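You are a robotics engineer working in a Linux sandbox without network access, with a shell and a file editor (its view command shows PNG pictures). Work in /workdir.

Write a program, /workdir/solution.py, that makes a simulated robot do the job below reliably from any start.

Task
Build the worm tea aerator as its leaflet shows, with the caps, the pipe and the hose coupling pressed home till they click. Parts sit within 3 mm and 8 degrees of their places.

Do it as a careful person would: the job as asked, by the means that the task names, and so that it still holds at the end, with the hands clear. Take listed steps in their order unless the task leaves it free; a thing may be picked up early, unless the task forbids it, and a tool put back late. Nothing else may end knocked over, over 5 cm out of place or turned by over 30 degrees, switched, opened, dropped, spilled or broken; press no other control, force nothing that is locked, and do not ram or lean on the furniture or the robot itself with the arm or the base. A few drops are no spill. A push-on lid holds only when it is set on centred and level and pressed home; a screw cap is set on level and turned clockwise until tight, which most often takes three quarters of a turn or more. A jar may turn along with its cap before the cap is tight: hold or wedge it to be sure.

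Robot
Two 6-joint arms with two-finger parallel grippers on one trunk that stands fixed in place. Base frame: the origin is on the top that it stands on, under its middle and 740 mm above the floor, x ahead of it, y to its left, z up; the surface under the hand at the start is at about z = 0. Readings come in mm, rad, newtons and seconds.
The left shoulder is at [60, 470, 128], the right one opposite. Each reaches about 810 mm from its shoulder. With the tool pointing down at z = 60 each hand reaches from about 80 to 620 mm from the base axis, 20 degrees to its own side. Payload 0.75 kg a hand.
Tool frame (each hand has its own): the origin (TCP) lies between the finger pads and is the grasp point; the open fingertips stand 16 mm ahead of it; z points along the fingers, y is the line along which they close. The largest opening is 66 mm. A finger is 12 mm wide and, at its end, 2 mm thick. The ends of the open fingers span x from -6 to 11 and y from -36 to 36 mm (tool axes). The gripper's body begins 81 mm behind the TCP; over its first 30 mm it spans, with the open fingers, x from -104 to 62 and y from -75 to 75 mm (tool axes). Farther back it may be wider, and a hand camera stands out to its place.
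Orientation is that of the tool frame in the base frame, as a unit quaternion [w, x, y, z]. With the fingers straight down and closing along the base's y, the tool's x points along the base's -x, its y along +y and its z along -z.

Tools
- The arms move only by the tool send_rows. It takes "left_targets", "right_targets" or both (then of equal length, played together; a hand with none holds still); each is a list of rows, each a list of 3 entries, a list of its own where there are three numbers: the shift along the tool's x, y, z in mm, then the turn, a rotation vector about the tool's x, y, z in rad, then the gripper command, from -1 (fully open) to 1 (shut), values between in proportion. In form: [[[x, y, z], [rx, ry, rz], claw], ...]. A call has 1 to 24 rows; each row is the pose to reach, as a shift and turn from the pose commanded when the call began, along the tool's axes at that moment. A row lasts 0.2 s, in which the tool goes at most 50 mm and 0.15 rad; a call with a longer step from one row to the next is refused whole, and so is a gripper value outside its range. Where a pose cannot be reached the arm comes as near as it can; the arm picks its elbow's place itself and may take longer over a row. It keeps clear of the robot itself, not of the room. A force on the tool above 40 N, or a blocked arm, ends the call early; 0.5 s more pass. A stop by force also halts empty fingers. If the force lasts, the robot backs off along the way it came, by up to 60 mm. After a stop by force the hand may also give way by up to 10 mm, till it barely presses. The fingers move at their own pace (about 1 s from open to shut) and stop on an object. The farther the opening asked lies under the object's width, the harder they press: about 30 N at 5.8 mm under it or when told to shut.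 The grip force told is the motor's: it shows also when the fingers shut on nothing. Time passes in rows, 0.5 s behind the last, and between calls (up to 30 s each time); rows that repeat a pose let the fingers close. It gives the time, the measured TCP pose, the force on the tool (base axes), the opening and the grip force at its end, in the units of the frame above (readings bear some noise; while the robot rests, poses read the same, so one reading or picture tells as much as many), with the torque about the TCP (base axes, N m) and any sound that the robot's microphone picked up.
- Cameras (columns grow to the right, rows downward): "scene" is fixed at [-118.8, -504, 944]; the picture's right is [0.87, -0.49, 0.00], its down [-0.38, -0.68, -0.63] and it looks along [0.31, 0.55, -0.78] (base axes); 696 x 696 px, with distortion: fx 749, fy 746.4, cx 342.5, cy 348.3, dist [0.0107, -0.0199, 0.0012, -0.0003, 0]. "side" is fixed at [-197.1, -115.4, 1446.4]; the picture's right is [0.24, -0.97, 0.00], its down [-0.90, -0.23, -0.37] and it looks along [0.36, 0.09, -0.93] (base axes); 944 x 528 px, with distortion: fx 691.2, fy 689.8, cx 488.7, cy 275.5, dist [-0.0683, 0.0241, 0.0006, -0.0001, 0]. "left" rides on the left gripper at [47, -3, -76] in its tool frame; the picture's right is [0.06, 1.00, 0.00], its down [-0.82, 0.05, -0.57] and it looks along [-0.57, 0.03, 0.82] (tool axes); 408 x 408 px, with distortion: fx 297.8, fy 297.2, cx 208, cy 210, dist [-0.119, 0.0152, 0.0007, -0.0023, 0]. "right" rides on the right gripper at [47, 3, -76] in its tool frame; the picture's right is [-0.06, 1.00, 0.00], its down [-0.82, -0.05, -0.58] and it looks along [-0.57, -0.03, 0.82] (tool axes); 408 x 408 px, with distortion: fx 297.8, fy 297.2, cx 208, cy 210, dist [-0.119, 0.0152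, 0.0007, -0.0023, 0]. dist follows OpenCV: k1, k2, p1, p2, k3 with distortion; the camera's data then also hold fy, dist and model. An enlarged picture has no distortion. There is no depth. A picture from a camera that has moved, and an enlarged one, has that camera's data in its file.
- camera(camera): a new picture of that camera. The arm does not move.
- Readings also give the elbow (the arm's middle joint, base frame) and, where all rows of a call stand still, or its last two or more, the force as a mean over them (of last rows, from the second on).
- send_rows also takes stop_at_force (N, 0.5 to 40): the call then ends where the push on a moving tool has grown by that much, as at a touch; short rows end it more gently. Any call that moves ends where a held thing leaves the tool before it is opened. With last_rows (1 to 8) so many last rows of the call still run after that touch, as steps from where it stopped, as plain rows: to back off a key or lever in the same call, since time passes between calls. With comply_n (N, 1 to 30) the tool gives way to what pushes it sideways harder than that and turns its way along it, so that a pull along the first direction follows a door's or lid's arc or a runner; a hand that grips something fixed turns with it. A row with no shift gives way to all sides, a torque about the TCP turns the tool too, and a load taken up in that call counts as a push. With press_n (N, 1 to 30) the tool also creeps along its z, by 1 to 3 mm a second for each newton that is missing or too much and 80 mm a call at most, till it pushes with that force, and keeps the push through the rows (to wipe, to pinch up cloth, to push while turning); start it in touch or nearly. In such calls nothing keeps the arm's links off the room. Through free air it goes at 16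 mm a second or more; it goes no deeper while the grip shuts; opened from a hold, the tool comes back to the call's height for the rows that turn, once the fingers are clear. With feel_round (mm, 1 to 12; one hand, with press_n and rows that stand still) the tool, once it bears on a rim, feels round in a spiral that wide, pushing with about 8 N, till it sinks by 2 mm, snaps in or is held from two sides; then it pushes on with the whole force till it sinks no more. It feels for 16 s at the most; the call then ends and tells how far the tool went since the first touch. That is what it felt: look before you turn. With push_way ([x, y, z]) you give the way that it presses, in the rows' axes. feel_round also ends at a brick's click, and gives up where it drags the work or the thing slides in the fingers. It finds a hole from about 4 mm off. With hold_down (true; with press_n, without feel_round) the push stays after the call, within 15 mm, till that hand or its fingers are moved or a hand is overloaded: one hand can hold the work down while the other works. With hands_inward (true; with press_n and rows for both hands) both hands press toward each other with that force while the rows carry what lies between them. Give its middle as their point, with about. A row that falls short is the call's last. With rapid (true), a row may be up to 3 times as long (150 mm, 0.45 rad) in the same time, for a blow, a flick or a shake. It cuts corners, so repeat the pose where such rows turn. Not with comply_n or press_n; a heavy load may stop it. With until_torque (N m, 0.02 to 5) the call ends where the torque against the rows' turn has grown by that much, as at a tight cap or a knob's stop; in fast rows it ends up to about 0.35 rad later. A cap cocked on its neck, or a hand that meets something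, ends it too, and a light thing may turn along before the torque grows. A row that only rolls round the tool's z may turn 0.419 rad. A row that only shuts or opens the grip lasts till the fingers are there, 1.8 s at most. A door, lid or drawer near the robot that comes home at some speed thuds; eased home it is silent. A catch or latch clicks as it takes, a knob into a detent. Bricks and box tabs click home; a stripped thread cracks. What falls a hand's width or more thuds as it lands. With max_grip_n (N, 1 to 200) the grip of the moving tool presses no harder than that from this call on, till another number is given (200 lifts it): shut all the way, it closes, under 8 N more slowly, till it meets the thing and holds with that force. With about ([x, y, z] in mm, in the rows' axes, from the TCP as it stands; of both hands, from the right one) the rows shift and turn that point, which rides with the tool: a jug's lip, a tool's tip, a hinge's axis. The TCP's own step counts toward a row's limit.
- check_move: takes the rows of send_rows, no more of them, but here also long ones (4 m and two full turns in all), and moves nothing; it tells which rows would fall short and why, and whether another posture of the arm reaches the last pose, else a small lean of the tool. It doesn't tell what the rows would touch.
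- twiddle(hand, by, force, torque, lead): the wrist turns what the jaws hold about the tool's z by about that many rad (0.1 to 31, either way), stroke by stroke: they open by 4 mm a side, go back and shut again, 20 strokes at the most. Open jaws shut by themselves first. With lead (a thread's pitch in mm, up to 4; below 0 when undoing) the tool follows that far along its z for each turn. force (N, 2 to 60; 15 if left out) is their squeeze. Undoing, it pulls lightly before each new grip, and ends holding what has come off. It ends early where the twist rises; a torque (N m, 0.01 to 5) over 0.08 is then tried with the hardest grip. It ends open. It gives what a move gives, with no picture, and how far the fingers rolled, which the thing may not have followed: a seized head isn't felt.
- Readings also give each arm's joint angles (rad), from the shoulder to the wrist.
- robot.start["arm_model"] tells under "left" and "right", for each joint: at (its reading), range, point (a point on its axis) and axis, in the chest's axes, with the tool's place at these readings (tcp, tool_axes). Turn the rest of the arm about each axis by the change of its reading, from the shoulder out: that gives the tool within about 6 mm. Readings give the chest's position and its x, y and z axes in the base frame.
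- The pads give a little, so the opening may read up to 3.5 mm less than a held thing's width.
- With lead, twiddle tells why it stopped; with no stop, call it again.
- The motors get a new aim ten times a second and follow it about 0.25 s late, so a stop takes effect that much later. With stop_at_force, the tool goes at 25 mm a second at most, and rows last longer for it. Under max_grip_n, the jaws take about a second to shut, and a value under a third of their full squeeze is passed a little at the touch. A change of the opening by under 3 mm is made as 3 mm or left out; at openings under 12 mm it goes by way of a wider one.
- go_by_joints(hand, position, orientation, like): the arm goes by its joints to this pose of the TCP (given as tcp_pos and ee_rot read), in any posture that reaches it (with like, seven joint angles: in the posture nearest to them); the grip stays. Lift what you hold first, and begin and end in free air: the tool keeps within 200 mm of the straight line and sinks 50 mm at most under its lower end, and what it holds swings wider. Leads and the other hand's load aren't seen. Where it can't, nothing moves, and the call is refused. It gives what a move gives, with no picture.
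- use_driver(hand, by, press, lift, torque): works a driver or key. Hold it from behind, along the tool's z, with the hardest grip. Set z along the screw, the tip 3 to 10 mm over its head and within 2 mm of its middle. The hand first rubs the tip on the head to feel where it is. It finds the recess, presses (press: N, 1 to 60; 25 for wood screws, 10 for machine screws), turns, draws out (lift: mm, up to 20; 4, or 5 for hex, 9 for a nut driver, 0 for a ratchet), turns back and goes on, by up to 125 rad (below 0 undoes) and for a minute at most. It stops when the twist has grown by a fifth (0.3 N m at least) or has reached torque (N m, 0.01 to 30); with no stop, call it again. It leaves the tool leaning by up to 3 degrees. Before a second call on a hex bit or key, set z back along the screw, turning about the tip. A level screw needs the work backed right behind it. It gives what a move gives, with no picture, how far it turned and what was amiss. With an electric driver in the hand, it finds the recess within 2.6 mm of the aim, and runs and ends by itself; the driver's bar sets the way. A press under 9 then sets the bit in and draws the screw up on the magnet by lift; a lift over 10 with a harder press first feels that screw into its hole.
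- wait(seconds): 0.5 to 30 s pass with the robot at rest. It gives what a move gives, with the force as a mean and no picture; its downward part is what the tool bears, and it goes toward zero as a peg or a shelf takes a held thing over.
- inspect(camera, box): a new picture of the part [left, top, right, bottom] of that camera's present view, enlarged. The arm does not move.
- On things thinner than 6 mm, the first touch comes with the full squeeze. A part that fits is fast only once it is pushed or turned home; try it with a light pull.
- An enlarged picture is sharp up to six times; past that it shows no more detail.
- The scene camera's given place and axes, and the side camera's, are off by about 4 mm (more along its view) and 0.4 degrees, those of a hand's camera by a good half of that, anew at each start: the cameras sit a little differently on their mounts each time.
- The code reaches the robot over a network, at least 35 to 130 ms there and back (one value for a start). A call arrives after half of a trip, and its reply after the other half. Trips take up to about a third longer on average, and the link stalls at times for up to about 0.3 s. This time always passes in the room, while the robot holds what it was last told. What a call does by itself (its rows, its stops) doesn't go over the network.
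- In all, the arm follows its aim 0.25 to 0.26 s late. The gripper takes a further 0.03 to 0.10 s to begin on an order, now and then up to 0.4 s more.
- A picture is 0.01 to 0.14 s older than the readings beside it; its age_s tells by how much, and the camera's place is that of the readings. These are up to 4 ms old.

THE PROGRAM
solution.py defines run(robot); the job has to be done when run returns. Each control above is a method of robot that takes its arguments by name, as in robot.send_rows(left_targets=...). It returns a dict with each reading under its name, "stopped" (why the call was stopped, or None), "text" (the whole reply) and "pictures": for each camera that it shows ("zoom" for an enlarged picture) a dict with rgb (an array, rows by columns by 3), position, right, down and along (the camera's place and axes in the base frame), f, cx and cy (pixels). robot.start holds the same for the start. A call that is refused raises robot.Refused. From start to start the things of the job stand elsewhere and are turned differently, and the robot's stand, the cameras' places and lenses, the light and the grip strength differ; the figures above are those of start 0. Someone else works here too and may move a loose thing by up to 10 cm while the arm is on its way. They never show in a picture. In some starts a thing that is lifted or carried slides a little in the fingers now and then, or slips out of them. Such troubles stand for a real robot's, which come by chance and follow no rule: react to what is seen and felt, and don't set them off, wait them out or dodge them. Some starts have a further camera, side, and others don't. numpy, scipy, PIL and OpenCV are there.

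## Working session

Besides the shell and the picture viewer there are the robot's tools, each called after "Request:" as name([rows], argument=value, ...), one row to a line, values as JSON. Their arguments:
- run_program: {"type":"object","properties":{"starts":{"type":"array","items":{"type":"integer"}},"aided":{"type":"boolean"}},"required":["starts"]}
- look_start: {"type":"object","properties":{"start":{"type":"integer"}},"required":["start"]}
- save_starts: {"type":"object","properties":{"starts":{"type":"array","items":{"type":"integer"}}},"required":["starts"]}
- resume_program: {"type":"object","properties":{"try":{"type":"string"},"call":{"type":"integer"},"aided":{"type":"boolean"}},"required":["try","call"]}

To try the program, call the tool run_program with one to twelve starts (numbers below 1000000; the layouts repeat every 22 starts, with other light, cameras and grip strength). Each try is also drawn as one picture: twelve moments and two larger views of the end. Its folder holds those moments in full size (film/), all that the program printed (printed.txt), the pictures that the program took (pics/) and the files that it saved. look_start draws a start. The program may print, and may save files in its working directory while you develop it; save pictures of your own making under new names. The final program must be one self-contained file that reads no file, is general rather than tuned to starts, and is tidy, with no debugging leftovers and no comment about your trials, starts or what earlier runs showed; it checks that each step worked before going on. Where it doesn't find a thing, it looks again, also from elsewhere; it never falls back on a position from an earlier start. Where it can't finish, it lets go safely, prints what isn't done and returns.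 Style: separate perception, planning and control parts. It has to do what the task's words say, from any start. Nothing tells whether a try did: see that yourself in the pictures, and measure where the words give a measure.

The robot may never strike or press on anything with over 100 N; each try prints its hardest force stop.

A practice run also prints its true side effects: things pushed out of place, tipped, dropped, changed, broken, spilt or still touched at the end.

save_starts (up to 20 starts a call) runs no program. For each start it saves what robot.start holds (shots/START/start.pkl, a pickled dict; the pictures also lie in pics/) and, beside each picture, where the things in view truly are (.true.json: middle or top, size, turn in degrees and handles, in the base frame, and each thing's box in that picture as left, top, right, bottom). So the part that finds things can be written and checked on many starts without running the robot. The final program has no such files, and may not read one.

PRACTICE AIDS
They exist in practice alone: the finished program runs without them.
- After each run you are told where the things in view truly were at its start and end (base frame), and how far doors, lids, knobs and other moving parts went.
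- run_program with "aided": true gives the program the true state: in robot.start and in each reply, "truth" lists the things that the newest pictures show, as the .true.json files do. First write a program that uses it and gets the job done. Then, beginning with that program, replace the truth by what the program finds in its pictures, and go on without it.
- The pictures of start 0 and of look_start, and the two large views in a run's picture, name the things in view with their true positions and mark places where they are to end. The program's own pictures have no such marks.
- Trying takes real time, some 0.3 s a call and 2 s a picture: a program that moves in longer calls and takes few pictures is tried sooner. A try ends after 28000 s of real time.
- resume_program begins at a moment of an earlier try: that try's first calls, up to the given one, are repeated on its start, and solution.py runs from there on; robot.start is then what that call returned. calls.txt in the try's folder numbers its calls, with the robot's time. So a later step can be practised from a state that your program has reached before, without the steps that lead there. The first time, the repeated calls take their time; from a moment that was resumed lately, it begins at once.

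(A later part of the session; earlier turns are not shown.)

```bash
cd /workdir && cat tmp/dev.json && wc -l src/*.py && cat src/k_scene.py
```

```text
{"133":{"steps":[0]}}
   188 src/a_geometry.py
   227 src/b_shapes.py
   171 src/c_fit.py
    99 src/d_parts.py
    70 src/devtrace.py
   105 src/e_gripper.py
   284 src/f_arm.py
   102 src/g_calibrate.py
    74 src/h_route.py
   170 src/i_furniture.py
   203 src/j_spot.py
   321 src/k_scene.py
   396 src/l_grasp.py
   331 src/m_hand.py
   308 src/n_job.py
    35 src/o_trouble.py
  3084 total
from j_spot import *  # DEV

# ======================================================================================
# Perception: all that is known of the bench
# ======================================================================================

SEARCH_ORDER = (BASKET, STONE, COUPLING, COLLAR, LID, CAP, GASKET)      # tall parts hide low ones
LEAST_MERIT = {BASKET: 0.85, COUPLING: 0.85}
POT = Shape((0, 0, 'orange', [(0, 0), (28, 0), (38, 60), (0, 60)]))
ARM_FOOT = ((0, 106, 55), (0.9, 109, 45), (-0.9, 109, 45), (math.pi / 2, 100, 40))      # an octagon, as four boxes
ROBOT_BODY = [column(0, 0, 55, 700, margin=6)] + [column(60, y, 78, 150, margin=6) for y in (-470, 470)] + [
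    Block(pose(turn_z(heading), (60, y, 42)), (length, width, 43), margin=4)
    for y in (-470, 470) for heading, length, width in ARM_FOOT]


def footprint(view, shape, frame):
    return cv2.dilate(silhouette(view, shape, frame), np.ones((5, 5), np.uint8)) > 0


def resized(mask, view):
    return cv2.resize(mask.astype(np.uint8), (view.width, view.height), interpolation=cv2.INTER_NEAREST) > 0


class Part:
    def __init__(self, kind, frame, sharpness=0.0):
        self.kind, self.sharpness = kind, sharpness
        self.frame = self.last_seen = frame
        self.sightings, self.merit, self.failures, self.tried_grasps = [], 0.0, 0, []
        self.slack = 0.0                # by how much a grasp may fall short of the usual room around the fingers

    @property
    def frame(self):
        return self._frame

    @frame.setter
    def frame(self, frame):
        axis = frame[:3, 2]
        self._frame = axis_pose(frame[:3, 3], -axis if self.kind.either_way and axis[2] < 0 else axis)

    @property
    def middle(self):
        return self.frame[:3, 3]

    @property
    def axis(self):
        return self.frame[:3, 2]

    def blocks(self):
        if self.kind is LID:
            return [Block(self.frame @ pose(None, -7.5 * UP), (LID.radius, 2.5)), Block(self.frame, (LID.width / 2, LID.half))]
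        return [Block(self.frame, (self.kind.radius, self.kind.half))]


class Scene:
    def __init__(self):
        self.base = None
        self.base_checks = 0            # wide looks in a row that have found it in its place after a doubt
        self.boards, self.leaflets, self.pots = [], [], []
        self.loose = []
        self.built, self.base_shape = [], base_shape([])

    def set_built(self, seat, filled=True):
        self.built = [other for other in self.built if other is not seat] + [seat] * filled
        self.base_shape, self.base_checks = base_shape(self.built), 0

    def parts(self, kind):
        return [part for part in self.loose if part.kind is kind]

    def forget(self, part):
        self.loose = [other for other in self.loose if other is not part]

    def take_away(self, part):
        """Forget a part that is in the hand, and whatever else was believed to be in its place."""
        self.loose = [other for other in self.loose if min(block.distance(other.middle) for block in part.blocks()) > 0]

    def furnish(self, views):
        self.boards, self.leaflets, self.pots = find_boards(views), find_leaflets(views), find_pots(views)

    def floors(self, border=0.0):
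        """What parts can rest on, as obstacles, widened by a `border`."""
        return ([Block(pose(None, -100 * UP), (2000, 2000, 100)), column(*self.base[:2, 3], DECK_RADIUS + border, DECK)]
                + [board.slab(border) for board in self.boards])

    def things(self, without=None):
        """All other obstacles, but for a part or a filled seat."""
        found = ROBOT_BODY + [leaflet_block(leaflet) for leaflet in self.leaflets]
        found += [column(*pot[:2], 44, 70) for pot in self.pots]
        for shape, frame in [self.assembly(without)] + [(board.pegs, board.frame) for board in self.boards]:
            found += columns(shape, frame)
        for part in self.loose:
            if part is not without:
                found += part.blocks()
        return found

    def resting(self, part):
        """The part's pose put right by what it must rest on: level if nearly so, and touching table, board or deck."""
        axis = part.axis
        if abs(axis[2]) > math.cos(6 * DEG):
            axis = UP * np.sign(axis[2])
        elif abs(axis[2]) < math.sin(4 * DEG):
            axis = unit(axis * [1, 1, 0])
        lowest = part.middle[2] - part.kind.depth(axis)
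        floors = [DECK] if self.ground(part.middle) == DECK else (
            [BOARD_TOP] * any(board.covers(part.middle, 4) for board in self.boards)
            + [0.0] * (not any(board.covers(part.middle, -part.kind.size) for board in self.boards)))
        rise = min((floor - lowest for floor in floors), key=abs)
        return axis_pose(part.middle + UP * np.clip(rise, -4, 3 if part.kind is PIPE else 12), axis)

    def ground(self, point, border=0.0):
        """Height of what lies under a point, halfway on a board's edge; the deck counts as wider by `border`."""
        if norm((point - self.base[:3, 3])[:2]) < DECK_RADIUS + border:
            return DECK
        return sum(BOARD_TOP / 2 * board.covers(point, edge) for board in self.boards for edge in (-12, 12))

    def on_bench(self, points):
        """Could a loose part lie at these points?"""
        x, y = points[..., 0], points[..., 1]
        free = (x > -60) & (x < 640) & (np.abs(y) < 640) & (np.hypot(x, y) > 62) & (np.hypot(x - 60, np.abs(y) - 470) > 100)
        for leaflet in self.leaflets:
            local = carry(inverse(leaflet), points)
            free &= (local[..., 0] < 12) | (np.abs(local[..., 1]) > 245)
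        for pot in self.pots:
            free &= np.hypot(x - pot[0], y - pot[1]) > 42
        return free

    def assembly(self, without=None):
        """Shape and pose of the base with what is built on it."""
        shape = base_shape([seat for seat in self.built if seat is not without]) if without in self.built else self.base_shape
        return shape, self.base

    def neighbours(self, point, without=None):
        """Shapes and poses that may hide a part at the point."""
        shapes = [(part.kind.shape, part.frame) for part in self.loose
                  if part is not without and norm((part.middle - point)[:2]) < 3 * part.kind.size + 30]
        shapes += [(board.pegs, board.frame) for board in self.boards if board.covers(point, 30)]
        return shapes + [self.assembly()] * int(norm((self.base[:3, 3] - point)[:2]) < 150)

    def outlook(self, view):
        """Of a picture: the pixels that show the bench nearby, those that are hidden, and the spot in its middle."""
        grid = np.stack(np.meshgrid(np.arange(4, view.width, 8), np.arange(4, view.height, 8)), -1)
        spots = view.at_height(grid, 12.0).reshape(*grid.shape[:2], 3)
        near = self.on_bench(spots) & (norm(spots - view.eye, axis=-1) < 1.35 * view.eye[2] + 40)
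        hidden = view.covered > 0.5
        for shape, frame in ([self.assembly()] + [(POT, pose(None, pot)) for pot in self.pots]
                             + [(PIPE_HOLDER, board.frame) for board in self.boards if board.pegs is LARGE_PEGS]):
            hidden |= footprint(view, shape, frame)
        return resized(near, view), hidden, spots[len(spots) // 2, spots.shape[1] // 2]

    def observe(self, view, kinds=SEARCH_ORDER, thorough=False):
        """Bring the loose parts of these kinds up to date with a picture; returns those that it shows."""
        near, hidden, middle = self.outlook(view)
        seen = []
        for kind in SEARCH_ORDER:
            small = coarse(view, kind, view.scale(middle))
            if kind in kinds:
                for pixel in seeds(small, kind, resized(near, small) & ~resized(hidden, small), small.scale(middle)):
                    part = self.spot(view, small, kind, pixel, resized(hidden, small), seen, thorough)
                    if part:
                        seen.append(part)
                        hidden |= footprint(view, kind.shape, part.last_seen)
            for part in [part for part in self.parts(kind) if part not in seen]:
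                if self.is_gone(small, part, resized(hidden, small)):
                    self.forget(part)
                else:
                    hidden |= footprint(view, kind.shape, part.frame)
        return seen

    def spot(self, view, small, kind, pixel, hidden, seen, thorough):
        """The part, known or new, at a pixel of the coarse view; or None."""
        if hidden[pixel[1], pixel[0]]:
            return None
        point = small.at_height(pixel, 5 + kind.half)[0]

        def apart(part):
            return norm(part.middle - small.at_height(pixel, part.middle[2])[0])
        close = [part for part in self.parts(kind) if part not in seen and apart(part) < kind.size + 6]
        known = min(close, key=apart, default=None)
        patch = Patch(small, kind, pixel, (2 if kind is COUPLING else 1.6) * kind.size * small.scale(point), hidden)
        low, high = self.ground(point, -10), self.ground(small.at_height(pixel, DECK + kind.half)[0], 3)
        grounds = [low] * int(low < DECK) + [high] * int(high == DECK)
        others = self.neighbours(point, known)
        fits = [(identify(view, patch, ground, others, known and known.frame, thorough), ground) for ground in grounds]
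        fits = [fit for fit, ground in fits if fit and (self.ground(fit.frame[:3, 3]) == DECK) == (ground == DECK)]
        fit = max(fits, key=lambda fit: fit.merit, default=None)
        if not fit:
            return None
        whole = silhouette(small, kind.shape, fit.frame)
        shown = (whole & ~hidden).sum() / max(whole.sum(), 1) * view.shows(kind.corners(fit.frame)).mean()
        mark(view, kind.name, fit.frame, fit.score, fit.overlap, fit.merit, shown)  # DEV
        if fit.merit < LEAST_MERIT.get(kind, 0.9) or shown < 0.6 or not self.on_bench(fit.frame[:3, 3]):
            return None
        sharpness = view.scale(point) ** 0.5 * shown ** 2 * fit.merit ** 2
        twin = next((part for part in self.parts(kind) if norm(part.middle - fit.frame[:3, 3]) < 1.2 * kind.radius), None)
        if twin in seen:
            return None
        part = twin or known or Part(kind, fit.frame)
        if sharpness > 0.8 * part.sharpness or norm(part.middle - fit.frame[:3, 3]) > 12:
            part.frame, part.sharpness = fit.frame, sharpness
        part.last_seen, part.merit = fit.frame, fit.merit
        part.sightings.append(Sighting(view, fit))
        if part not in self.loose:
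            self.loose.append(part)
        return part

    def is_gone(self, view, part, hidden):
        """Does the picture show the part's place bare?"""
        whole = silhouette(view, part.kind.shape, part.frame) > 0
        shown = whole & ~hidden
        if not view.shows(part.middle, 12) or shown.sum() <= 0.6 * whole.sum():
            return False
        return colour_layer(view, part.kind)[shown].mean() < 0.15

    def follow(self, view, part):
        """Is the part still where it was, to a few millimetres? Its pose is then taken from this picture."""
        kind, others = part.kind, self.neighbours(part.middle, part)
        if kind in (PIPE, BASKET):
            fit = (fit_pipe if kind is PIPE else fit_basket)(view, part.frame, others)
        else:
            fit = refine(view, kind, part.frame, others, 4.0, tilt=0.08)
        mark(view, part.kind.name, fit.frame, fit.score, fit.count)  # DEV
        note('   follow', fit.score, fit.outline_score, fit.even_score, fit.count, fit.frame[:3, 3] - part.middle)  # DEV
        if max(fit.score, fit.outline_score - 0.05) < (0.6 if kind is PIPE else 0.45) or fit.count < 25:
            return False
        part.frame = self.bedded(view, fit.frame) if kind is PIPE else fit.frame
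        part.sharpness = view.scale(part.middle) ** 0.5 * 1.5
        return True

    def bedded(self, view, frame):
        """The pipe's pose; if it lies, its ends are moved along their lines of sight till it rests as low as it can."""
        if abs(frame[2, 2]) > 0.6:
            return frame
        ends = carry(frame, [PIPE.mouth, -PIPE.mouth]) - view.eye
        heights = PIPE.radius + np.array(sorted(itertools.product(np.arange(0, 70, 1.5), repeat=2), key=sum))
        ends = view.eye + ends * ((heights - view.eye[2]) / ends[:, 2])[..., None]
        undersides = np.linspace(ends[:, 0], ends[:, 1], 25, axis=1) - UP * (PIPE.radius - 0.5)
        first, second = ends[np.argmax(clearance(undersides, 0.0, self.floors(), enough=1.0) > 0)]
        return axis_pose((first + second) / 2, second - first)

    def refit_base(self, view, shape=None, doubt=6.0):
        """The base's pose as this picture has it; it is expected within about `doubt` mm of where it was."""
        shape = shape or self.base_shape
        first = float(np.clip(5 * view.scale(self.base[:3, 3] + UP * 70), 5, 20))
        belief = (self.base, firmness([doubt, doubt, 0.9], [0.006, 0.006, 0.008]))
        fit = Fit([view], shape, self.base, (first, first, 0.7 * first, 0.45 * first, 3, 2, 2), belief)
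        mark(view, 'base', fit.frame, fit.score, fit.count, shape)  # DEV
        note('   base', fit.score, fit.count, difference(fit.frame, self.base) * [1, 1, 1, 57, 57, 57])  # DEV
        if fit.score > 0.45 and fit.count >= 20:
            self.base = levelled(fit.frame)
            return fit.frame
        if fit.count >= 20 and self.base_checks < 1 + (fit.score < 0.3):
            raise Lost('the base is not where it was')
        return self.base

    def height_over(self, view, seat):
        """How far a part stands above its seat in this picture, or None if it does not show on its post or socket."""
        base = self.refit_base(view, self.assembly(seat)[0])
        home, others = base @ seat.frame, [(self.assembly(seat)[0], base)]
        heights = np.arange(0, seat.travel + 3, 6)
        for some, tilt, least in ((heights[:3], 0.03, 0.55), (heights, 0.06, 0.45)):
            guesses = [shifted(home, UP * height) for height in some]
            fits = [Fit([view], seat.kind.shape, guess, (8, 6, 4, 2.5, 2), (guess, firmness([0.7, 0.7, 4], tilt)), others)
                    for guess in guesses]
            fit = max(fits, key=lambda fit: fit.score * (fit.count > 20) - 0.004 * min(abs(fit.frame[2, 3] - home[2, 3]), 25))
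            note('   check', fit.score, fit.outline_score, fit.count, difference(fit.frame, home) * [1, 1, 1, 57, 57, 57])  # DEV
            if fit.score > least and fit.count > 20:
                mark(view, seat.kind.name, fit.frame, fit.score, fit.count)  # DEV
                return fit.frame[2, 3] - home[2, 3]
        return None

    def find_base(self, view):
        """Search a wide picture for the base, which may have been moved. Returns whether it shows."""
        fits = [fit_base(view, self.base_shape, self.base), search_base(view, self.base_shape)]
        fit = max(filter(None, fits), key=lambda fit: fit.score, default=None)
        if fit:
            options = [fit.frame @ pose(turn_z(k * math.pi / 2)) for k in range(4)]
            scores = [Fit([view], self.base_shape, frame, (2,)).score - 0.03 * norm(difference(frame, self.base)[3:])
                      for frame in options]
            found = levelled(options[int(np.argmax(scores))])
            stayed = norm(difference(found, self.base) / [5, 5, 5, 1, 1, 0.07]) < 1
            self.base, self.base_checks = found, stayed * (self.base_checks + 1)
        return fit is not None

    def holders(self):
        """Poses of the pipe as it stands in a board's holder."""
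        return [pose(None, carry(board.frame, HOLDER + UP * (BOARD_TOP + PIPE.half)))
                for board in self.boards if board.pegs is LARGE_PEGS]

    def find_pipe(self, view):
        """Look for the pipe in its holder, standing elsewhere or lying."""
        near, hidden, middle = self.outlook(view)
        places = Grid(2.0, middle[0] + np.array([-150, 150]), middle[1] + np.array([-150, 150])).points(0).reshape(-1, 3)
        places = places[self.on_bench(places) & (norm((places - self.base[:3, 3])[:, :2], axis=1) > DECK_RADIUS)]
        if not len(places) or not (near & ~hidden).any():
            return
        places[:, 2] = BOARD_TOP * sum(board.covers(places) for board in self.boards)
        fits = [fit_pipe(view, frame, self.neighbours(frame[:3, 3])) for frame in self.holders() if view.shows(frame[:3, 3])]
        fits += [refine(view, PIPE, guess, self.neighbours(guess[:3, 3]), 4.0, tilt=0.05)
                 for guess in standing_pipes(view, places)]
        fits += [refine(view, PIPE, guess, self.neighbours(guess[:3, 3]), 7.0, tilt=0.12)
                 for guess in fallen_pipes(view, near & ~hidden, view.scale(middle), self.ground)]
        fits = [fit for fit in fits if fit.count > 45 * view.scale(fit.frame[:3, 3]) and 2 < fit.frame[2, 3] < 115
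                and self.on_bench(fit.frame[:3, 3])]
        fit = max(fits, key=lambda fit: fit.even_score, default=None)
        if fit: mark(view, 'pipe', fit.frame, fit.even_score, fit.score, fit.count); note('   pipe', fit.even_score, fit.score, fit.count, fit.frame[:3, 3], fit.frame[:3, 2])  # DEV
        if fit and fit.even_score > 0.66:
            self.loose.append(Part(PIPE, self.bedded(view, fit.frame)))

    def calibrate(self, arms, base_sightings):
        """Correct the arms' readings by the base and by the parts, which stand on known heights."""
        parts = [part for part in self.loose if part.sightings]
        marks = [(self.base, [30, 30, 0.1, 0.001, 0.001, 0.3], base_sightings)]
        for part in parts:
            ground = self.ground(part.middle)
            if abs(part.axis[2]) > math.cos(8 * DEG) and ground in (0, BOARD_TOP):
                marks.append((pose(None, [*part.middle[:2], ground + part.kind.half]), [30, 30, 0.3, 0, 0, 0], part.sightings))
            else:
                marks.append((pose(None, part.middle), [30, 30, 8, 0, 0, 0], part.sightings))
        base, *frames = calibrate(arms, marks)
        self.base = levelled(base)
        for part, frame in zip(parts, frames):
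            part.frame = axis_pose(frame[:3, 3], part.axis)
```

```bash
cd /workdir && cat src/n_job.py
```

```text
from m_hand import *  # DEV

# ======================================================================================
# The job
# ======================================================================================

BASE_LOOKOUTS = ((430, -60), (400, -78), (470, -45), (320, -62))                               # reach, degrees outward
SURVEY = ((450, -70), (450, -45), (330, -72), (330, -35), (330, 0), (170, -65), (170, 0))
BASE_VIEWS = ((300, 0, 0, 0.2), (270, 0.7, 5, 0.15), (270, -0.7, 5, 0.15), (230, 0, 25, 0.15), (240, 0, -5, 0.1),
              (330, 0, 20, 0.15))                                                   # distance, swerve, lean, off axis
SEARCH_SPOTS = [np.array([x, y, 10.0]) for x in (110, 270, 420) for y in (-520, -350, -175, 0, 175, 350, 520)]
PATIENCE = 20                   # troubles at one seat; a hopeless one counts as seven
MOST_SLACK = 3.0                # where no grasp is found, the fingers may come nearer to things by up to this much
MISHAPS = (Trouble, ArithmeticError, LookupError, ValueError, cv2.error)       # a picture may also defy the reckoning


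class Survey:
    """The first look at the bench from high above, which also calibrates the arms."""

    def __init__(self, arms, scene):
        self.arms, self.scene = arms, scene

    @staticmethod
    def glide(arm, tool):
        """Go to a pose above everything. Returns whether it is in reach."""
        q = arm.kinematics.posture(tool)
        if q is not None:
            arm.follow([q], pace=45, free=False)
        return q is not None

    @staticmethod
    def look(arm):
        view = arm.look()
        if arm.mount_score < 0.88:
            measure_mount(arm, view)
        return view

    def lookout(self, arm):
        """A picture that shows the base, and the base's fit in it."""
        for reach, degrees in BASE_LOOKOUTS:
            if self.glide(arm, polar(arm, reach, degrees, 265, -5)):
                view = self.look(arm)
                fit = search_base(view, self.scene.base_shape)
                if fit:
                    return view, fit
        raise Trouble('the base is not in sight')

    def sight_base(self, arm):
        """Find the base and look at it from several sides. Returns the sightings and the first picture."""
        scene, (first, fit) = self.scene, self.lookout(arm)
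        middle = fit.frame[:3, 3] + UP * 50
        corners = carry(fit.frame, [1.2 * post + UP * z for post in POSTS for z in (20, POST_TOP)])
        if scene.base is None:
            scene.base = levelled(fit.frame)
        guess = min((fit.frame @ pose(turn_z(k * math.pi / 2)) for k in range(4)),
                    key=lambda frame: norm(difference(frame, scene.base)[3:]))
        sightings = [Sighting(first, fit_base(first, scene.base_shape, guess, reach=3) or fit, whole=True)]
        for distance, swerve, lean, off_axis in BASE_VIEWS:
            tool = viewing_pose(arm, middle, distance, bearing(arm, middle) + swerve, lean * DEG, off_axis)
            lowest = 230 if abs(tool[1, 3] - middle[1]) > 170 else 190
            if self.glide(arm, shifted(tool, UP * max(lowest - tool[2, 3], 0))):
                view = arm.look(corners)
                found = fit_base(view, scene.base_shape, guess, reach=60)
                if found:
                    sightings.append(Sighting(view, found, whole=True))
        self.glide(arm, polar(arm, *BASE_LOOKOUTS[0], 265, -5))
        return sightings, first

    def run(self):
        scene, sightings, views = self.scene, [], []
        scene.base, scene.loose = None, []
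        for arm in self.arms:
            arm.pin()
            if arm.tool[2, 3] < 270:
                arm.follow([arm.kinematics.raised(arm.q, 280 - arm.tool[2, 3])], pace=45, free=False)
        for arm in self.arms:
            self.glide(arm, parked(arm))
        for arm in self.arms:
            found, first = self.sight_base(arm)
            sightings += found
            views.append(first)
            for reach, degrees in SURVEY:
                if self.glide(arm, polar(arm, reach, degrees, 260, -15 if reach < 400 else -8)):
                    views.append(self.look(arm))
            self.glide(arm, parked(arm))
        scene.calibrate(self.arms, sightings)
        misses = [norm(sighting.frame()[:3, 3] - scene.base[:3, 3]) for sighting in sightings]
        note('misses', np.sort(misses))  # DEV
        if sum(miss < 5 for miss in misses) < max(len(misses) - 2, 7):
            raise Trouble('the views of the base do not agree')
        scene.furnish([view.arm.place_view(view) for view in views])
        for kinds in (SEARCH_ORDER[:1], SEARCH_ORDER[1:]):
            for view in views:
                scene.observe(view, kinds)
        scene.calibrate(self.arms, sightings)
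        scene.furnish([view.arm.place_view(view) for view in views])
        scene.loose += [Part(PIPE, frame) for frame in scene.holders()]
        note('survey', ' '.join('%s(%d,%d,%d;%d;%.1f)' % (p.kind.name, *p.middle.round(), round(angle_between(p.axis, UP) / DEG), p.sharpness) for p in scene.loose))  # DEV


class Job:
    """Fills the seats one by one, and copes with what goes wrong."""

    def __init__(self, robot):
        self.ear = Ear()
        self.arms = [Arm(robot, side, self.ear) for side in ('left', 'right')]
        self.scene = Scene()
        self.planner = Planner(self.scene, self.arms)
        self.hands = Hands(self.arms, self.scene, self.planner)
        self.search_poses = []
        self.to_do = [seat for seats in STEPS for seat in seats]

    # ---- looking for things

    def scan(self, point):
        """A wide look at a place, from another side than before; None where there is no way to one."""
        hands = self.hands
        if not hands.held and abs(point[1]) > 90:
            hands.use(self.arms[int(point[1] < 0)])
        if not hands.held:
            hands.arm.claw = claw_for(WIDE_OPEN)
        earlier = [tool for place, tool in self.search_poses if norm(place - point) < 60][-3:]
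        try:
            view = hands.look_at(point, 300.0, 60.0, earlier)
        except NoWay:
            return None
        self.search_poses.append((point, view.tool))
        return view

    def search(self, kind, places, looks=None):
        """Look twice at each of some places, then over the whole bench, until a part of this kind shows up."""
        known = self.scene.parts(kind)
        spots = [place * [1, 1, 0] + UP * 10 for place in places] * 2
        spots += sorted(SEARCH_SPOTS, key=lambda spot: norm(spot - places[0]))
        for view in filter(None, map(self.scan, spots[:looks])):
            self.scene.observe(view)
            if kind is PIPE and not self.scene.parts(PIPE):
                self.scene.find_pipe(view)
            note('   searched', [tuple(p.middle.round().astype(int).tolist()) for p in self.scene.parts(kind)])  # DEV
            if any(part not in known for part in self.scene.parts(kind)):
                return

    def search_base(self):
        shifts = np.array([(0, 0, 60), (0, 0, 60), (0, 80, 60), (0, -80, 60), (-80, 0, 60), (80, 0, 60)])
        return any(map(self.scene.find_base, filter(None, map(self.scan, self.scene.base[:3, 3] + shifts))))

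    def clearest(self, kind):
        """As many parts of a kind as are still needed: those seen most clearly, but none that has failed too often."""
        parts = sorted((part for part in self.scene.parts(kind) if part.failures < 5), key=lambda part: -part.sharpness)
        return parts[:sum(seat.kind is kind for seat in self.to_do)]

    def candidates(self, kind):
        """The parts to choose from. If none is left, the search begins with those that may have been misread."""
        if not self.clearest(kind):
            doubtful = [part for part in self.scene.loose if part not in self.clearest(part.kind)]
            for part in doubtful:
                self.scene.forget(part)
            self.search(kind, [part.middle for part in doubtful] + [self.scene.base[:3, 3]])
        if not self.clearest(kind):
            raise Hopeless(f'no {kind.name} is to be seen')
        return self.clearest(kind)

    # ---- building

    def fetch(self, seat):
        """Take a part for the seat. One that lies badly, or one that is in its way, is first set down elsewhere;
        one that cannot be grasped at all is pushed to a freer place."""
        planner, hands = self.planner, self.hands
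        for _ in range(6):
            parts = self.candidates(seat.kind)
            neighbours = [other for other in self.scene.loose if other.kind not in (seat.kind, PIPE) and other.failures < 3
                          and any(norm(other.middle - part.middle) < 60 + other.kind.size for part in parts)]
            direct = planner.direct(parts, seat)
            first = direct or planner.staging(parts) or planner.staging(neighbours)
            part = first.part if first else min(parts, key=lambda part: part.failures)
            part.failures += 1
            stuck = not first and part.slack == MOST_SLACK
            if not first:
                part.slack = min(part.slack + MOST_SLACK / 2, MOST_SLACK)
            stuck = stuck or dev_rake(part)  # DEV
            note('take', part.kind.name, part.middle, part.axis, *([first.arm.side, 'lean', first.lean / DEG, 'cost', first.cost] if first else ['NO PLAN']), '' if direct else 'staging')  # DEV
            hands.use(first.arm if first else self.arms[int(part.middle[1] < 0)])
            hands.examine(part)
            if stuck:
                raise Missing(part.kind, hands.rake(part))
            if part in parts and hands.take(lambda: planner.direct([part], seat, hands.arm)):
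                return
            if first and not direct and hands.take(lambda: planner.staging([part], hands.arm)):
                hands.set_down().failures = part.failures
        raise Trouble(f'no {seat.kind.name} can be taken')

    def get_clear(self, trouble):
        """After a trouble, free the hand from what it may touch. Returns the kind and place of a part that it has lost."""
        hands, arm = self.hands, self.hands.arm
        held, seat = hands.held, hands.threaded
        place = held and carry(arm.tool, held.frame[:3, 3])
        lost = held and (isinstance(trouble, Slip) or not arm.holds(held.kind.width))
        if lost or seat:
            hands.let_go()
        hemmed_in = isinstance(trouble, NoWay) and arm.tool[2, 3] < 220
        if lost or seat or hemmed_in or isinstance(trouble, Bump):
            arm.rise(seat.travel + HOVER if seat else LIFT)
        return (held.kind, [place]) if lost and not seat else None

    def recover(self, trouble, seat):
        """Get the hand clear after a trouble, and look at what may have changed."""
        lost = self.get_clear(trouble)
        if isinstance(trouble, (Lost, Bump)) and not self.search_base() and self.hands.held:
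            self.hands.set_down()                       # it blocks the view
            self.search_base()
        held = self.hands.held
        if lost and lost[0] is seat.kind and norm((lost[1][0] - carry(self.scene.base, seat.frame[:3, 3]))[:2]) < 15:
            self.scene.set_built(seat)                  # it may have fallen into place
        elif lost:
            self.search(*lost, looks=5)
        elif isinstance(trouble, Missing):
            self.search(trouble.kind, [trouble.place], looks=3)
        elif held and not isinstance(trouble, Lost):
            held.troubles += 1
            if held.troubles >= (4 if held.kind is PIPE else 2):
                self.hands.set_down()

    def fill(self, seat):
        """Fill a seat, trying again after troubles. Returns whether its part is home."""
        scene, hands = self.scene, self.hands
        trouble, presses, patience = None, 0, PATIENCE
        self.ear.clicked = False
        while patience > 0:
            try:
                if trouble:
                    last, trouble = trouble, None
                    self.recover(last, seat)
                if hands.held and hands.held.kind is not seat.kind:
                    hands.set_down()
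                if seat not in scene.built:
                    if not hands.held:
                        self.fetch(seat)
                    hands.slide_home(seat, *hands.thread(seat))
                height = hands.height_over(seat)
                clicked = self.ear.clicked
                note('done', seat.kind.name, clicked, height)  # DEV
                if height is None and not (clicked and seat.clicks):
                    scene.set_built(seat, False)
                    raise Missing(seat.kind, carry(scene.base, seat.frame[:3, 3]))
                home = clicked if seat.clicks else height < 3
                if home or presses == 4:
                    return home
                hands.press_from_above(seat, height)
                presses += 1
            except MISHAPS as caught:
                note_trouble(caught)  # DEV
                trouble = caught
                patience -= 7 if isinstance(trouble, Hopeless) else 1
        raise trouble

    def survey(self):
        """Survey the bench, anew if the views do not make sense."""
        for tries_left in (2, 1, 0):
            try:
                return Survey(self.arms, self.scene).run()
            except MISHAPS:
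                note_trouble(sys.exc_info()[1])  # DEV
                self.scene.base = None
                if not tries_left:
                    raise

    def build(self):
        """Fill the seats in the leaflet's order, as long as each part at least goes on."""
        shoulder = self.arms[0].kinematics.shoulder
        for seats in STEPS:
            if STEPS.index(seats) not in MINE.get('steps', range(8)): continue  # DEV
            for seat in sorted(seats, key=lambda seat: -norm(carry(self.scene.base, seat.frame[:3, 3]) - shoulder)):
                if len(self.scene.built) < MINE.get('built', 0): self.scene.set_built(seat)  # DEV
                if self.fill(seat):
                    self.to_do.remove(seat)

    def withdraw(self, trouble):
        """Put down what the hand still holds, and take it away from the work."""
        hands = self.hands
        for tries_left in (3, 2, 1, 0) if self.scene.base is not None else ():
            try:
                if trouble:
                    self.get_clear(trouble)
                if hands.held and tries_left:
                    hands.set_down()
                elif hands.held:
                    hands.lower_and_let_go()
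                return hands.park()
            except MISHAPS as caught:
                note_trouble(caught)  # DEV
                trouble = caught


def run(robot):
    dev_prepare(robot)  # DEV
    job, trouble = Job(robot), None
    dev_start(job)  # DEV
    try:
        job.survey()
        job.build()
    except Exception as caught:         # whatever it is, the hand has to let go and get clear
        note_trouble(caught)  # DEV
        trouble = caught
        print(f'Stopped: {trouble}.')
    job.withdraw(trouble)
    left = ', '.join([seat.kind.name for seat in job.to_do] + ['a part whose catch has let go'] * job.ear.undone)
    print(f'Not in place or not clicked home: {left}.' if left else 'The aerator is built.')
    dev_end(job)  # DEV
```

```bash
cd /workdir && cat src/m_hand.py && cat src/o_trouble.py && cat ed.py && cat build.py
```

```text
from l_grasp import *  # DEV

# ======================================================================================
# Control: taking parts and putting them on, guided by the hand's camera
# ======================================================================================

MOST_PUSH = 33.0
LAST_PUSH = 4.0                 # stays while the fingers open; a catch may pop if it is unloaded with a jerk
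# Aims in mm along the line of sight, where the camera judges least well. The near side comes first: the arm gives way
# outward at a touch, which draws a part on from there and jams it from beyond.
PROBES = (0, -1.5, -3, 0, 1.5, 3)


class Held:
    """A part in the fingers; `frame` is its pose in the tool frame."""

    def __init__(self, kind, frame):
        self.kind, self.troubles = kind, 0
        self.place(frame)

    def place(self, frame):
        axis = unit(frame[:3, 2])
        self.frame = framed(frame[:3, 3], axis, np.cross(EY, axis))

    @property
    def mouth(self):
        return carry(self.frame, self.kind.mouth)

    def refit(self, view):
        """Measure how the part sits in the fingers, and hide it in the picture. Returns whether it shows."""
        axes, expected = view.tool[:3, :3], view.tool @ self.frame

        def tried(guess, slack):
            belief = (guess, firmness([slack, 0.5, slack], [0.02, 0.04 * slack, 0.02], axes))
            return Fit([view], self.kind.held_shape, guess, (5 * slack, 3.5 * slack, 6, 4, 2.5, 2), belief)

        def rating(fit):
            return basket_score(view, fit) if self.kind is BASKET else fit.even_score
        fit = tried(expected, 2.0)
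        if self.kind is BASKET:
            nearer = unit(np.cross(axes[:, 1], expected[:3, 2]))
            fits = [tried(shifted(expected, nearer * a + expected[:3, 2] * b), 1.4) for a in (-3, 0, 3) for b in (-4, 0, 4)]
            fit = max(fits, key=rating)
        if rating(fit) < 0.6:
            slides = np.arange(0, min(2 * self.kind.half + 1, 45), 4 if self.kind is BASKET else 6)
            for slid, pitch in itertools.product(slides, (0, -0.1, 0.1, -0.25, 0.25, -0.5, 0.5)):
                other = tried(nudged(expected, np.r_[-UP * slid, axes[:, 1] * pitch]), 4.0)
                fit = other if rating(other) > rating(fit) + 0.08 and other.count > 40 else fit
        mark(view, 'held ' + self.kind.name, fit.frame, fit.score, fit.count)  # DEV
        note('   held', fit.score, fit.count, difference(inverse(view.tool) @ fit.frame, self.frame) * [1, 1, 1, 57, 57, 57])  # DEV
        shows = max(fit.score, rating(fit)) > 0.42
        if shows:
            self.place(inverse(view.tool) @ fit.frame)
        view.covered = np.maximum(view.covered, footprint(view, self.kind.shape, view.tool @ self.frame))
        return shows


class Hands:
    """The skills of both arms; one works at a time."""

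    def __init__(self, arms, scene, planner):
        self.arms, self.scene, self.planner = arms, scene, planner
        self.arm, self.held = arms[0], None
        self.threaded = None            # the seat whose post or socket the held part is on

    def use(self, arm):
        """Let this arm work, with the other one out of its way."""
        if arm is not self.arm:
            self.park()
            self.arm = arm

    def park(self):
        if norm(self.arm.tool[:3, 3] - parked(self.arm)[:3, 3]) > 30:
            self.travel(parked(self.arm))

    def travel(self, tool):
        way = self.planner.way(self.arm, tool, self.held)
        self.arm.lag_trim *= 0.5
        self.arm.follow(way, pause=1)

    def look_at(self, point, distance=185.0, spare=25.0, avoid=()):
        self.travel(self.planner.viewpoint(self.arm, point, distance, spare, self.held, avoid))
        view = self.arm.look()
        if self.held:
            self.held.refit(view)
        return view

    def examine(self, part):
        """A close look at a part and what is around it, from a second side if the first leaves doubt."""
        scene, sides = self.scene, []
        for _ in range(2):
            view = self.look_at(part.middle, 150 + 1.5 * part.kind.size, part.kind.size, sides)
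            sides.append(view.tool)
            for board in scene.boards:
                if board.covers(part.middle, 40):
                    board.refit(view)
            seen = scene.observe(view)
            if part in scene.loose and part.kind not in (PIPE, BASKET) and (part not in seen or part.merit < 1.05):
                seen += scene.observe(self.arm.look(part.kind.corners(part.frame, 18)), [part.kind], thorough=True)
                note('   enlarged', part.merit, part.middle, part.axis)  # DEV
            if part in seen or part in scene.loose and scene.follow(view, part):
                return
            if part not in scene.loose:
                break
        scene.forget(part)
        raise Missing(part.kind, part.middle)

    def approach(self, planning):
        """Bring the open fingers before a part, `planning` the grasp anew while it is seen to lie otherwise.

        Returns the plan, or None if there is none, and how far the part lies from where the plan has it."""
        arm = self.arm
        for tries_left in (2, 1, 0):
            plan = planning()
            if not plan:
                return None, None
            part = plan.part
            part.tried_grasps.append(plan.tool)
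            arm.claw = claw_for(plan.opening)
            self.travel(shifted(plan.tool, plan.back * part.kind.stand_off))
            if not self.scene.follow(arm.look(), part):
                raise Trouble(f'the {part.kind.name} has moved')
            shift = part.middle - plan.rest[:3, 3]
            tilt = angle_between(self.scene.resting(part)[:3, 2], plan.rest[:3, 2])
            note('   near look', shift, tilt / DEG, 'lean', plan.lean / DEG)  # DEV
            if norm(shift) < 4 and tilt < 7 * DEG or not tries_left:
                return plan, shift
            part.tried_grasps.pop()

    def take(self, planning):
        """Grasp a part and lift it. Returns whether a grasp could be planned."""
        plan, shift = self.approach(planning)
        if not plan:
            return False
        arm, part = self.arm, plan.part
        tool, pad = shifted(plan.tool, shift), np.array([PAD_MIDDLE, 0, 9.0])
        arm.settle(shifted(tool, plan.back * 14), pad, 1.5)
        arm.line(tool, pace=5.0, free=False)
        for _ in range(2):
            miss = carry(arm.tool, pad) - carry(tool, pad)
            note('   grasp miss', miss)  # DEV
            if norm(miss) > 1.5:
                arm.line(shifted(tool, -np.clip(miss, -1.5, 1.5) * 0.4), pace=5.0, free=False)
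        in_hand = inverse(arm.tool) @ tool @ inverse(plan.grip)
        arm.set_gap(part.kind.width - part.kind.squeeze)
        note('   gap', arm.gap, 'squeeze', arm.squeeze)  # DEV
        if not arm.holds(part.kind.width):
            arm.set_gap(plan.opening)
            arm.line(shifted(tool, plan.back * part.kind.stand_off), free=False)
            raise Trouble(f'the fingers did not close on the {part.kind.name}')
        in_hand[1, 3] = 0.0
        self.held = Held(part.kind, in_hand)
        self.scene.take_away(part)
        arm.line(shifted(tool, plan.lift), pace=9.0, free=False)
        return True

    def rake(self, part):
        """Push a part that cannot be grasped where it lies; returns the place where it should be afterwards."""
        arm, plan = self.arm, self.planner.raking(self.arm, part)
        if not plan:
            raise Hopeless(f'the {part.kind.name} lies where the fingers cannot get at it')
        note('   rake', plan.tool[:3, 3], 'z', plan.tool[:3, 2], 'x', plan.tool[:3, 0], 'stroke', plan.stroke, 'cost', plan.cost)  # DEV
        arm.claw = claw_for(RAKE_GAP)
        self.travel(shifted(plan.tool, plan.back))
        arm.settle(shifted(plan.tool, plan.back / 2), plan.tip, 1.5)
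        arm.line(plan.tool, pace=5.0, free=False)
        self.scene.forget(part)
        arm.line(shifted(plan.tool, plan.stroke), pace=4.0, free=False)
        note('   raked', arm.tool[:3, 3] - plan.tool[:3, 3], 'force', arm.force)  # DEV
        arm.line(shifted(plan.tool, plan.stroke + plan.back), free=False)
        return part.middle + plan.stroke

    def sight_held(self):
        """A picture in which the held part is measured."""
        view = self.arm.look()
        if not self.arm.holds(self.held.kind.width):
            raise Slip(f'the {self.held.kind.name} has left the fingers')
        if not self.held.refit(view):
            raise Trouble(f'the {self.held.kind.name} does not show clearly in the fingers')
        return view

    def let_go(self):
        if self.threaded:
            self.scene.set_built(self.threaded)
        width, self.held, self.threaded = self.held.kind.width, None, None
        self.arm.set_gap(width + RELEASE)

    def set_down(self):
        """Put the held part on a bare place of the bench; returns it."""
        arm, held, kind = self.arm, self.held, self.held.kind
        shelving, plan = self.planner.shelving(arm, kind, arm.tool[:3, 3]), None
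        for _ in range(2):
            plan = shelving(inverse(held.frame), arm.q if plan else None) or plan
            if not plan:
                raise Trouble(f'no place to set the {kind.name} down')
            self.travel(shifted(plan.tool, UP * plan.above))
            frame = plan.tool @ held.frame
            held.refit(arm.look())
            if angle_between((plan.tool @ held.frame)[:3, 2], frame[:3, 2]) < 4 * DEG:
                break
        frame = plan.tool @ held.frame
        tool = shifted(plan.tool, UP * (kind.depth(frame[:3, 2]) - frame[2, 3]))
        arm.settle(shifted(tool, UP * 9), held.frame[:3, 3], 1.5)
        arm.line(shifted(tool, -UP * 0.7), pace=3.5, free=False)
        part = Part(kind, arm.tool @ held.frame, sharpness=2.0)
        note('   set down', part.middle, part.axis, 'force', arm.force)  # DEV
        self.scene.loose.append(part)
        self.let_go()
        arm.line(shifted(tool, UP * plan.above), free=False)
        return part

    def lower_and_let_go(self):
        """Put the held part on whatever lies under it."""
        self.arm.feel_down()
        self.let_go()
        self.arm.rise(LIFT)

    def tool_for(self, frame):
        """The tool pose, nearest to the present one, that has the held part at this pose."""
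        axes = self.arm.tool[:3, :3]
        axes = swing(axes @ self.held.frame[:3, 2], frame[:3, 2]) @ axes
        return pose(axes, frame[:3, 3] - axes @ self.held.frame[:3, 3])

    def thread(self, seat):
        """Bring the held part over its seat and start it on; returns the tool pose for home and the plan."""
        arm, held, planned = self.arm, self.held, self.held.frame
        plan = self.planner.seating(arm, seat, inverse(planned))
        if not plan:
            raise Trouble(f'no way to put the {seat.kind.name} on')
        note('   seating lean', lean_of(inverse(held.frame)) / DEG, 'drop', plan.drop, 'q', arm.kinematics.posture(plan.tool), 'cost', plan.cost)  # DEV
        self.travel(shifted(plan.tool, UP * (seat.travel + HOVER)))

        def offset():
            """Of the part's mouth from where it first meets its post or socket."""
            return carry(arm.tool, held.mouth) - carry(entry, seat.kind.mouth)
        for attempt, probe in enumerate(PROBES):
            for look in range(4):
                view = self.sight_held()
                if norm(difference(held.frame, planned) / [9, 9, 9, 0.2, 0.2, 0.2]) > 1:
                    raise Trouble(f'the {seat.kind.name} has slid in the fingers')
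                base = self.scene.refit_base(view, doubt=2.0 if look or attempt else 6.0)
                entry = shifted(base @ seat.frame, UP * seat.travel)
                note('   over seat', offset())  # DEV
                if norm(offset()[:2]) < 2.5 + abs(probe) and offset()[2] < 15:
                    break
                arm.settle(shifted(self.tool_for(entry), UP * 8), held.mouth, 1.5, pace=7.0)
            sight = unit(entry[:3, 3] - arm.lens().eye) * [1, 1, 0]
            short = 0.0 if seat.clicks else 0.8 * ramp(norm(sight), 0.6, 0.85)
            aim = shifted(self.tool_for(entry), (probe - short) * unit(sight))
            arm.settle(shifted(aim, UP * 3), held.mouth, 0.75, pace=4.0)
            note('   settled', offset())  # DEV
            arm.line(shifted(aim, -UP * 8), pace=3.0, free=False)
            note('   sunk', offset(), 'force', arm.force, 'sight', unit(carry(arm.tool, held.mouth) - arm.lens().eye))  # DEV
            if seat.clicks and -4.5 < offset()[2] < -1.5:
                arm.push(arm.straight(shifted(aim, -UP * 7))[-1], held.mouth, [-UP * force for force in (4, 8, 11, 11)])
                note('   pushed', offset(), 'force', arm.force)  # DEV
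            elif offset()[2] < -4.5 and not seat.clicks:
                self.sight_held()
                note('   seen', offset())  # DEV
            if offset()[2] < -4.5:
                self.threaded = seat
                return self.tool_for(shifted(entry, offset() * [0.5, 0.5, 0] - UP * seat.travel)), plan
            arm.line(shifted(aim, UP * 12), pace=6.0, free=False)
        raise Trouble(f'the {seat.kind.name} does not go on')

    def press(self, tool, point):
        """Push down on a point of the tool with a growing force until there is a click. Returns whether there was."""
        arm = self.arm
        q = arm.kinematics.posture(tool, margin=0.0, spare=0.5, bent=0.05)
        last = 0
        for most in (8, 14, 20, 25, 30, 34, 38, 42):
            if arm.ear.clicked or norm(arm.force) > MOST_PUSH:
                break
            arm.push(q, point, [-UP * force for force in np.linspace(last, most, 4)[1:]])
            note('   press', most, carry(arm.tool, point) - carry(tool, point), difference(arm.tool, tool)[3:] / DEG, 'force', arm.force)  # DEV
            last = most
        arm.push(q, point, [-UP * force for force in np.linspace(last, LAST_PUSH, 8)])
        return arm.ear.clicked

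    def slide_home(self, seat, home, plan):
        """Slide or press the threaded part onto its seat, let go and draw back. One that has stayed on top is kept."""
        arm, held = self.arm, self.held
        goal = carry(home, held.mouth)
        if seat.clicks:
            arm.line(home, pace=3.5, free=False)
            if not self.press(home, held.mouth):
                self.sight_held()
                note('   no click', carry(arm.tool, held.mouth) - goal)  # DEV
                if carry(arm.tool, held.mouth)[2] - goal[2] > seat.travel - 3:
                    self.threaded = None
                    arm.line(shifted(home, UP * plan.above), free=False)
                    raise Trouble(f'the {seat.kind.name} has not gone on')
        else:
            arm.line(shifted(home, UP * (plan.drop + 8)), pace=10.0, free=False)
            arm.line(shifted(home, UP * (plan.drop + 0.7)), pace=4.0, free=False)
        note('   down', plan.drop, carry(arm.tool, held.mouth) - goal, 'force', arm.force)  # DEV
        self.let_go()
        arm.line(shifted(home, UP * plan.above), free=False)

    def press_from_above(self, seat, height):
        """Bring a part that stands `height` above its seat down with the fingertips."""
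        plan = self.planner.thumbing(seat, height, self.arm)
        if not plan:
            raise Trouble(f'no way to press on the {seat.kind.name}')
        note('   thumbing', plan.arm.side, 'lean', math.acos(-plan.tool[2, 2]) / DEG, 'depth', plan.depth, 'cost', plan.cost)  # DEV
        self.use(plan.arm)
        arm, axes, over = self.arm, plan.tool[:3, :3], seat.top - seat.pressed_at[2]
        arm.set_gap(max(seat.gap, 20))
        self.travel(shifted(plan.tool, UP * (HOVER + over)))
        base = self.scene.refit_base(arm.look(), base_shape(self.scene.built, seat, height))
        tool = pose(axes, carry(base, seat.pressed_at + UP * height) - axes @ plan.tip)
        arm.set_gap(seat.gap)
        arm.settle(shifted(tool, UP * (5 + over)), plan.tip, 0.9, pace=6.0)
        arm.line(shifted(tool, -UP * plan.depth), pace=3.0, free=False)
        note('   thumb', carry(arm.tool, plan.tip) - carry(tool, plan.tip), 'force', arm.force)  # DEV
        if seat.clicks:
            self.press(tool, plan.tip)
        arm.line(shifted(tool, UP * (HOVER + over)), free=False)
        arm.set_gap(max(seat.gap, 40))

    def height_over(self, seat):
        """Look at a seat, from up to three sides: how far its part stands above it, or None if it is not on."""
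        scene, sides = self.scene, []
        for raised in (10, 10 + seat.travel / 2, 10 + seat.travel / 2):
            middle = carry(scene.base, seat.frame[:3, 3]) + UP * raised
            view = self.look_at(middle, 185 + raised + seat.kind.half, 25 + raised + seat.kind.half, sides)
            sides.append(view.tool)
            height = scene.height_over(view, seat)
            if height is not None:
                return height
        return None
# ======================================================================================
# What may go wrong
# ======================================================================================


class Trouble(Exception):
    """A step did not go as planned; the scene has to be looked at anew."""


class Bump(Trouble):
    """The hand has met something."""


class Slip(Trouble):
    """The part has left the fingers."""


class NoWay(Trouble):
    """There is no clear way to a pose."""


class Missing(Trouble):
    """A part is not at the place where it was."""

    def __init__(self, kind, place):
        super().__init__(f'the {kind.name} is not where it was')
        self.kind, self.place = kind, place


class Hopeless(Trouble):
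    """A part shows nowhere on the bench, or lies where the fingers cannot get at it."""


class Lost(Trouble):
    """The base is not where it was."""
def path(f): return '/workdir/src/'+f+('' if f.endswith('.py') else '.py')
def sub(f,a,b,n=1):
    s=open(path(f)).read(); assert s.count(a)>=1,(f,a)
    assert n==0 or s.count(a)==n,(f,a,s.count(a))
    open(path(f),'w').write(s.replace(a,b))
def between(f,a,b,new):
    """replace from the start of a up to (not including) b; b=None -> end of file"""
    s=open(path(f)).read(); assert s.count(a)==1,(f,a,s.count(a)); i=s.index(a)
    j=len(s) if b is None else s.index(b,i+len(a))
    open(path(f),'w').write(s[:i]+new+s[j:])
"""build.py [final]: concatenates src/?_*.py into solution.py"""
import sys,glob,re
final='final' in sys.argv
out=[]
for f in [glob.glob('/workdir/src/%s_*.py'%c)[0] for c in 'aobcdegijkhlfmn']:
    L=[l for l in open(f).read().split('\n') if not (l.endswith('# DEV') and (final or l.startswith('from ')))]
    out.append('\n'.join(L).strip('\n'))
s='\n\n\n'.join(out)+'\n'
if not final: s="import os\nfor _v in ('OMP_NUM_THREADS','OPENBLAS_NUM_THREADS'): os.environ[_v]='1'\n"+open('/workdir/src/devtrace.py').read()+'\n'+s
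open('/workdir/solution.py','w').write(s); compile(s,'solution.py','exec'); print(len(s.split('\n')),'lines')
```

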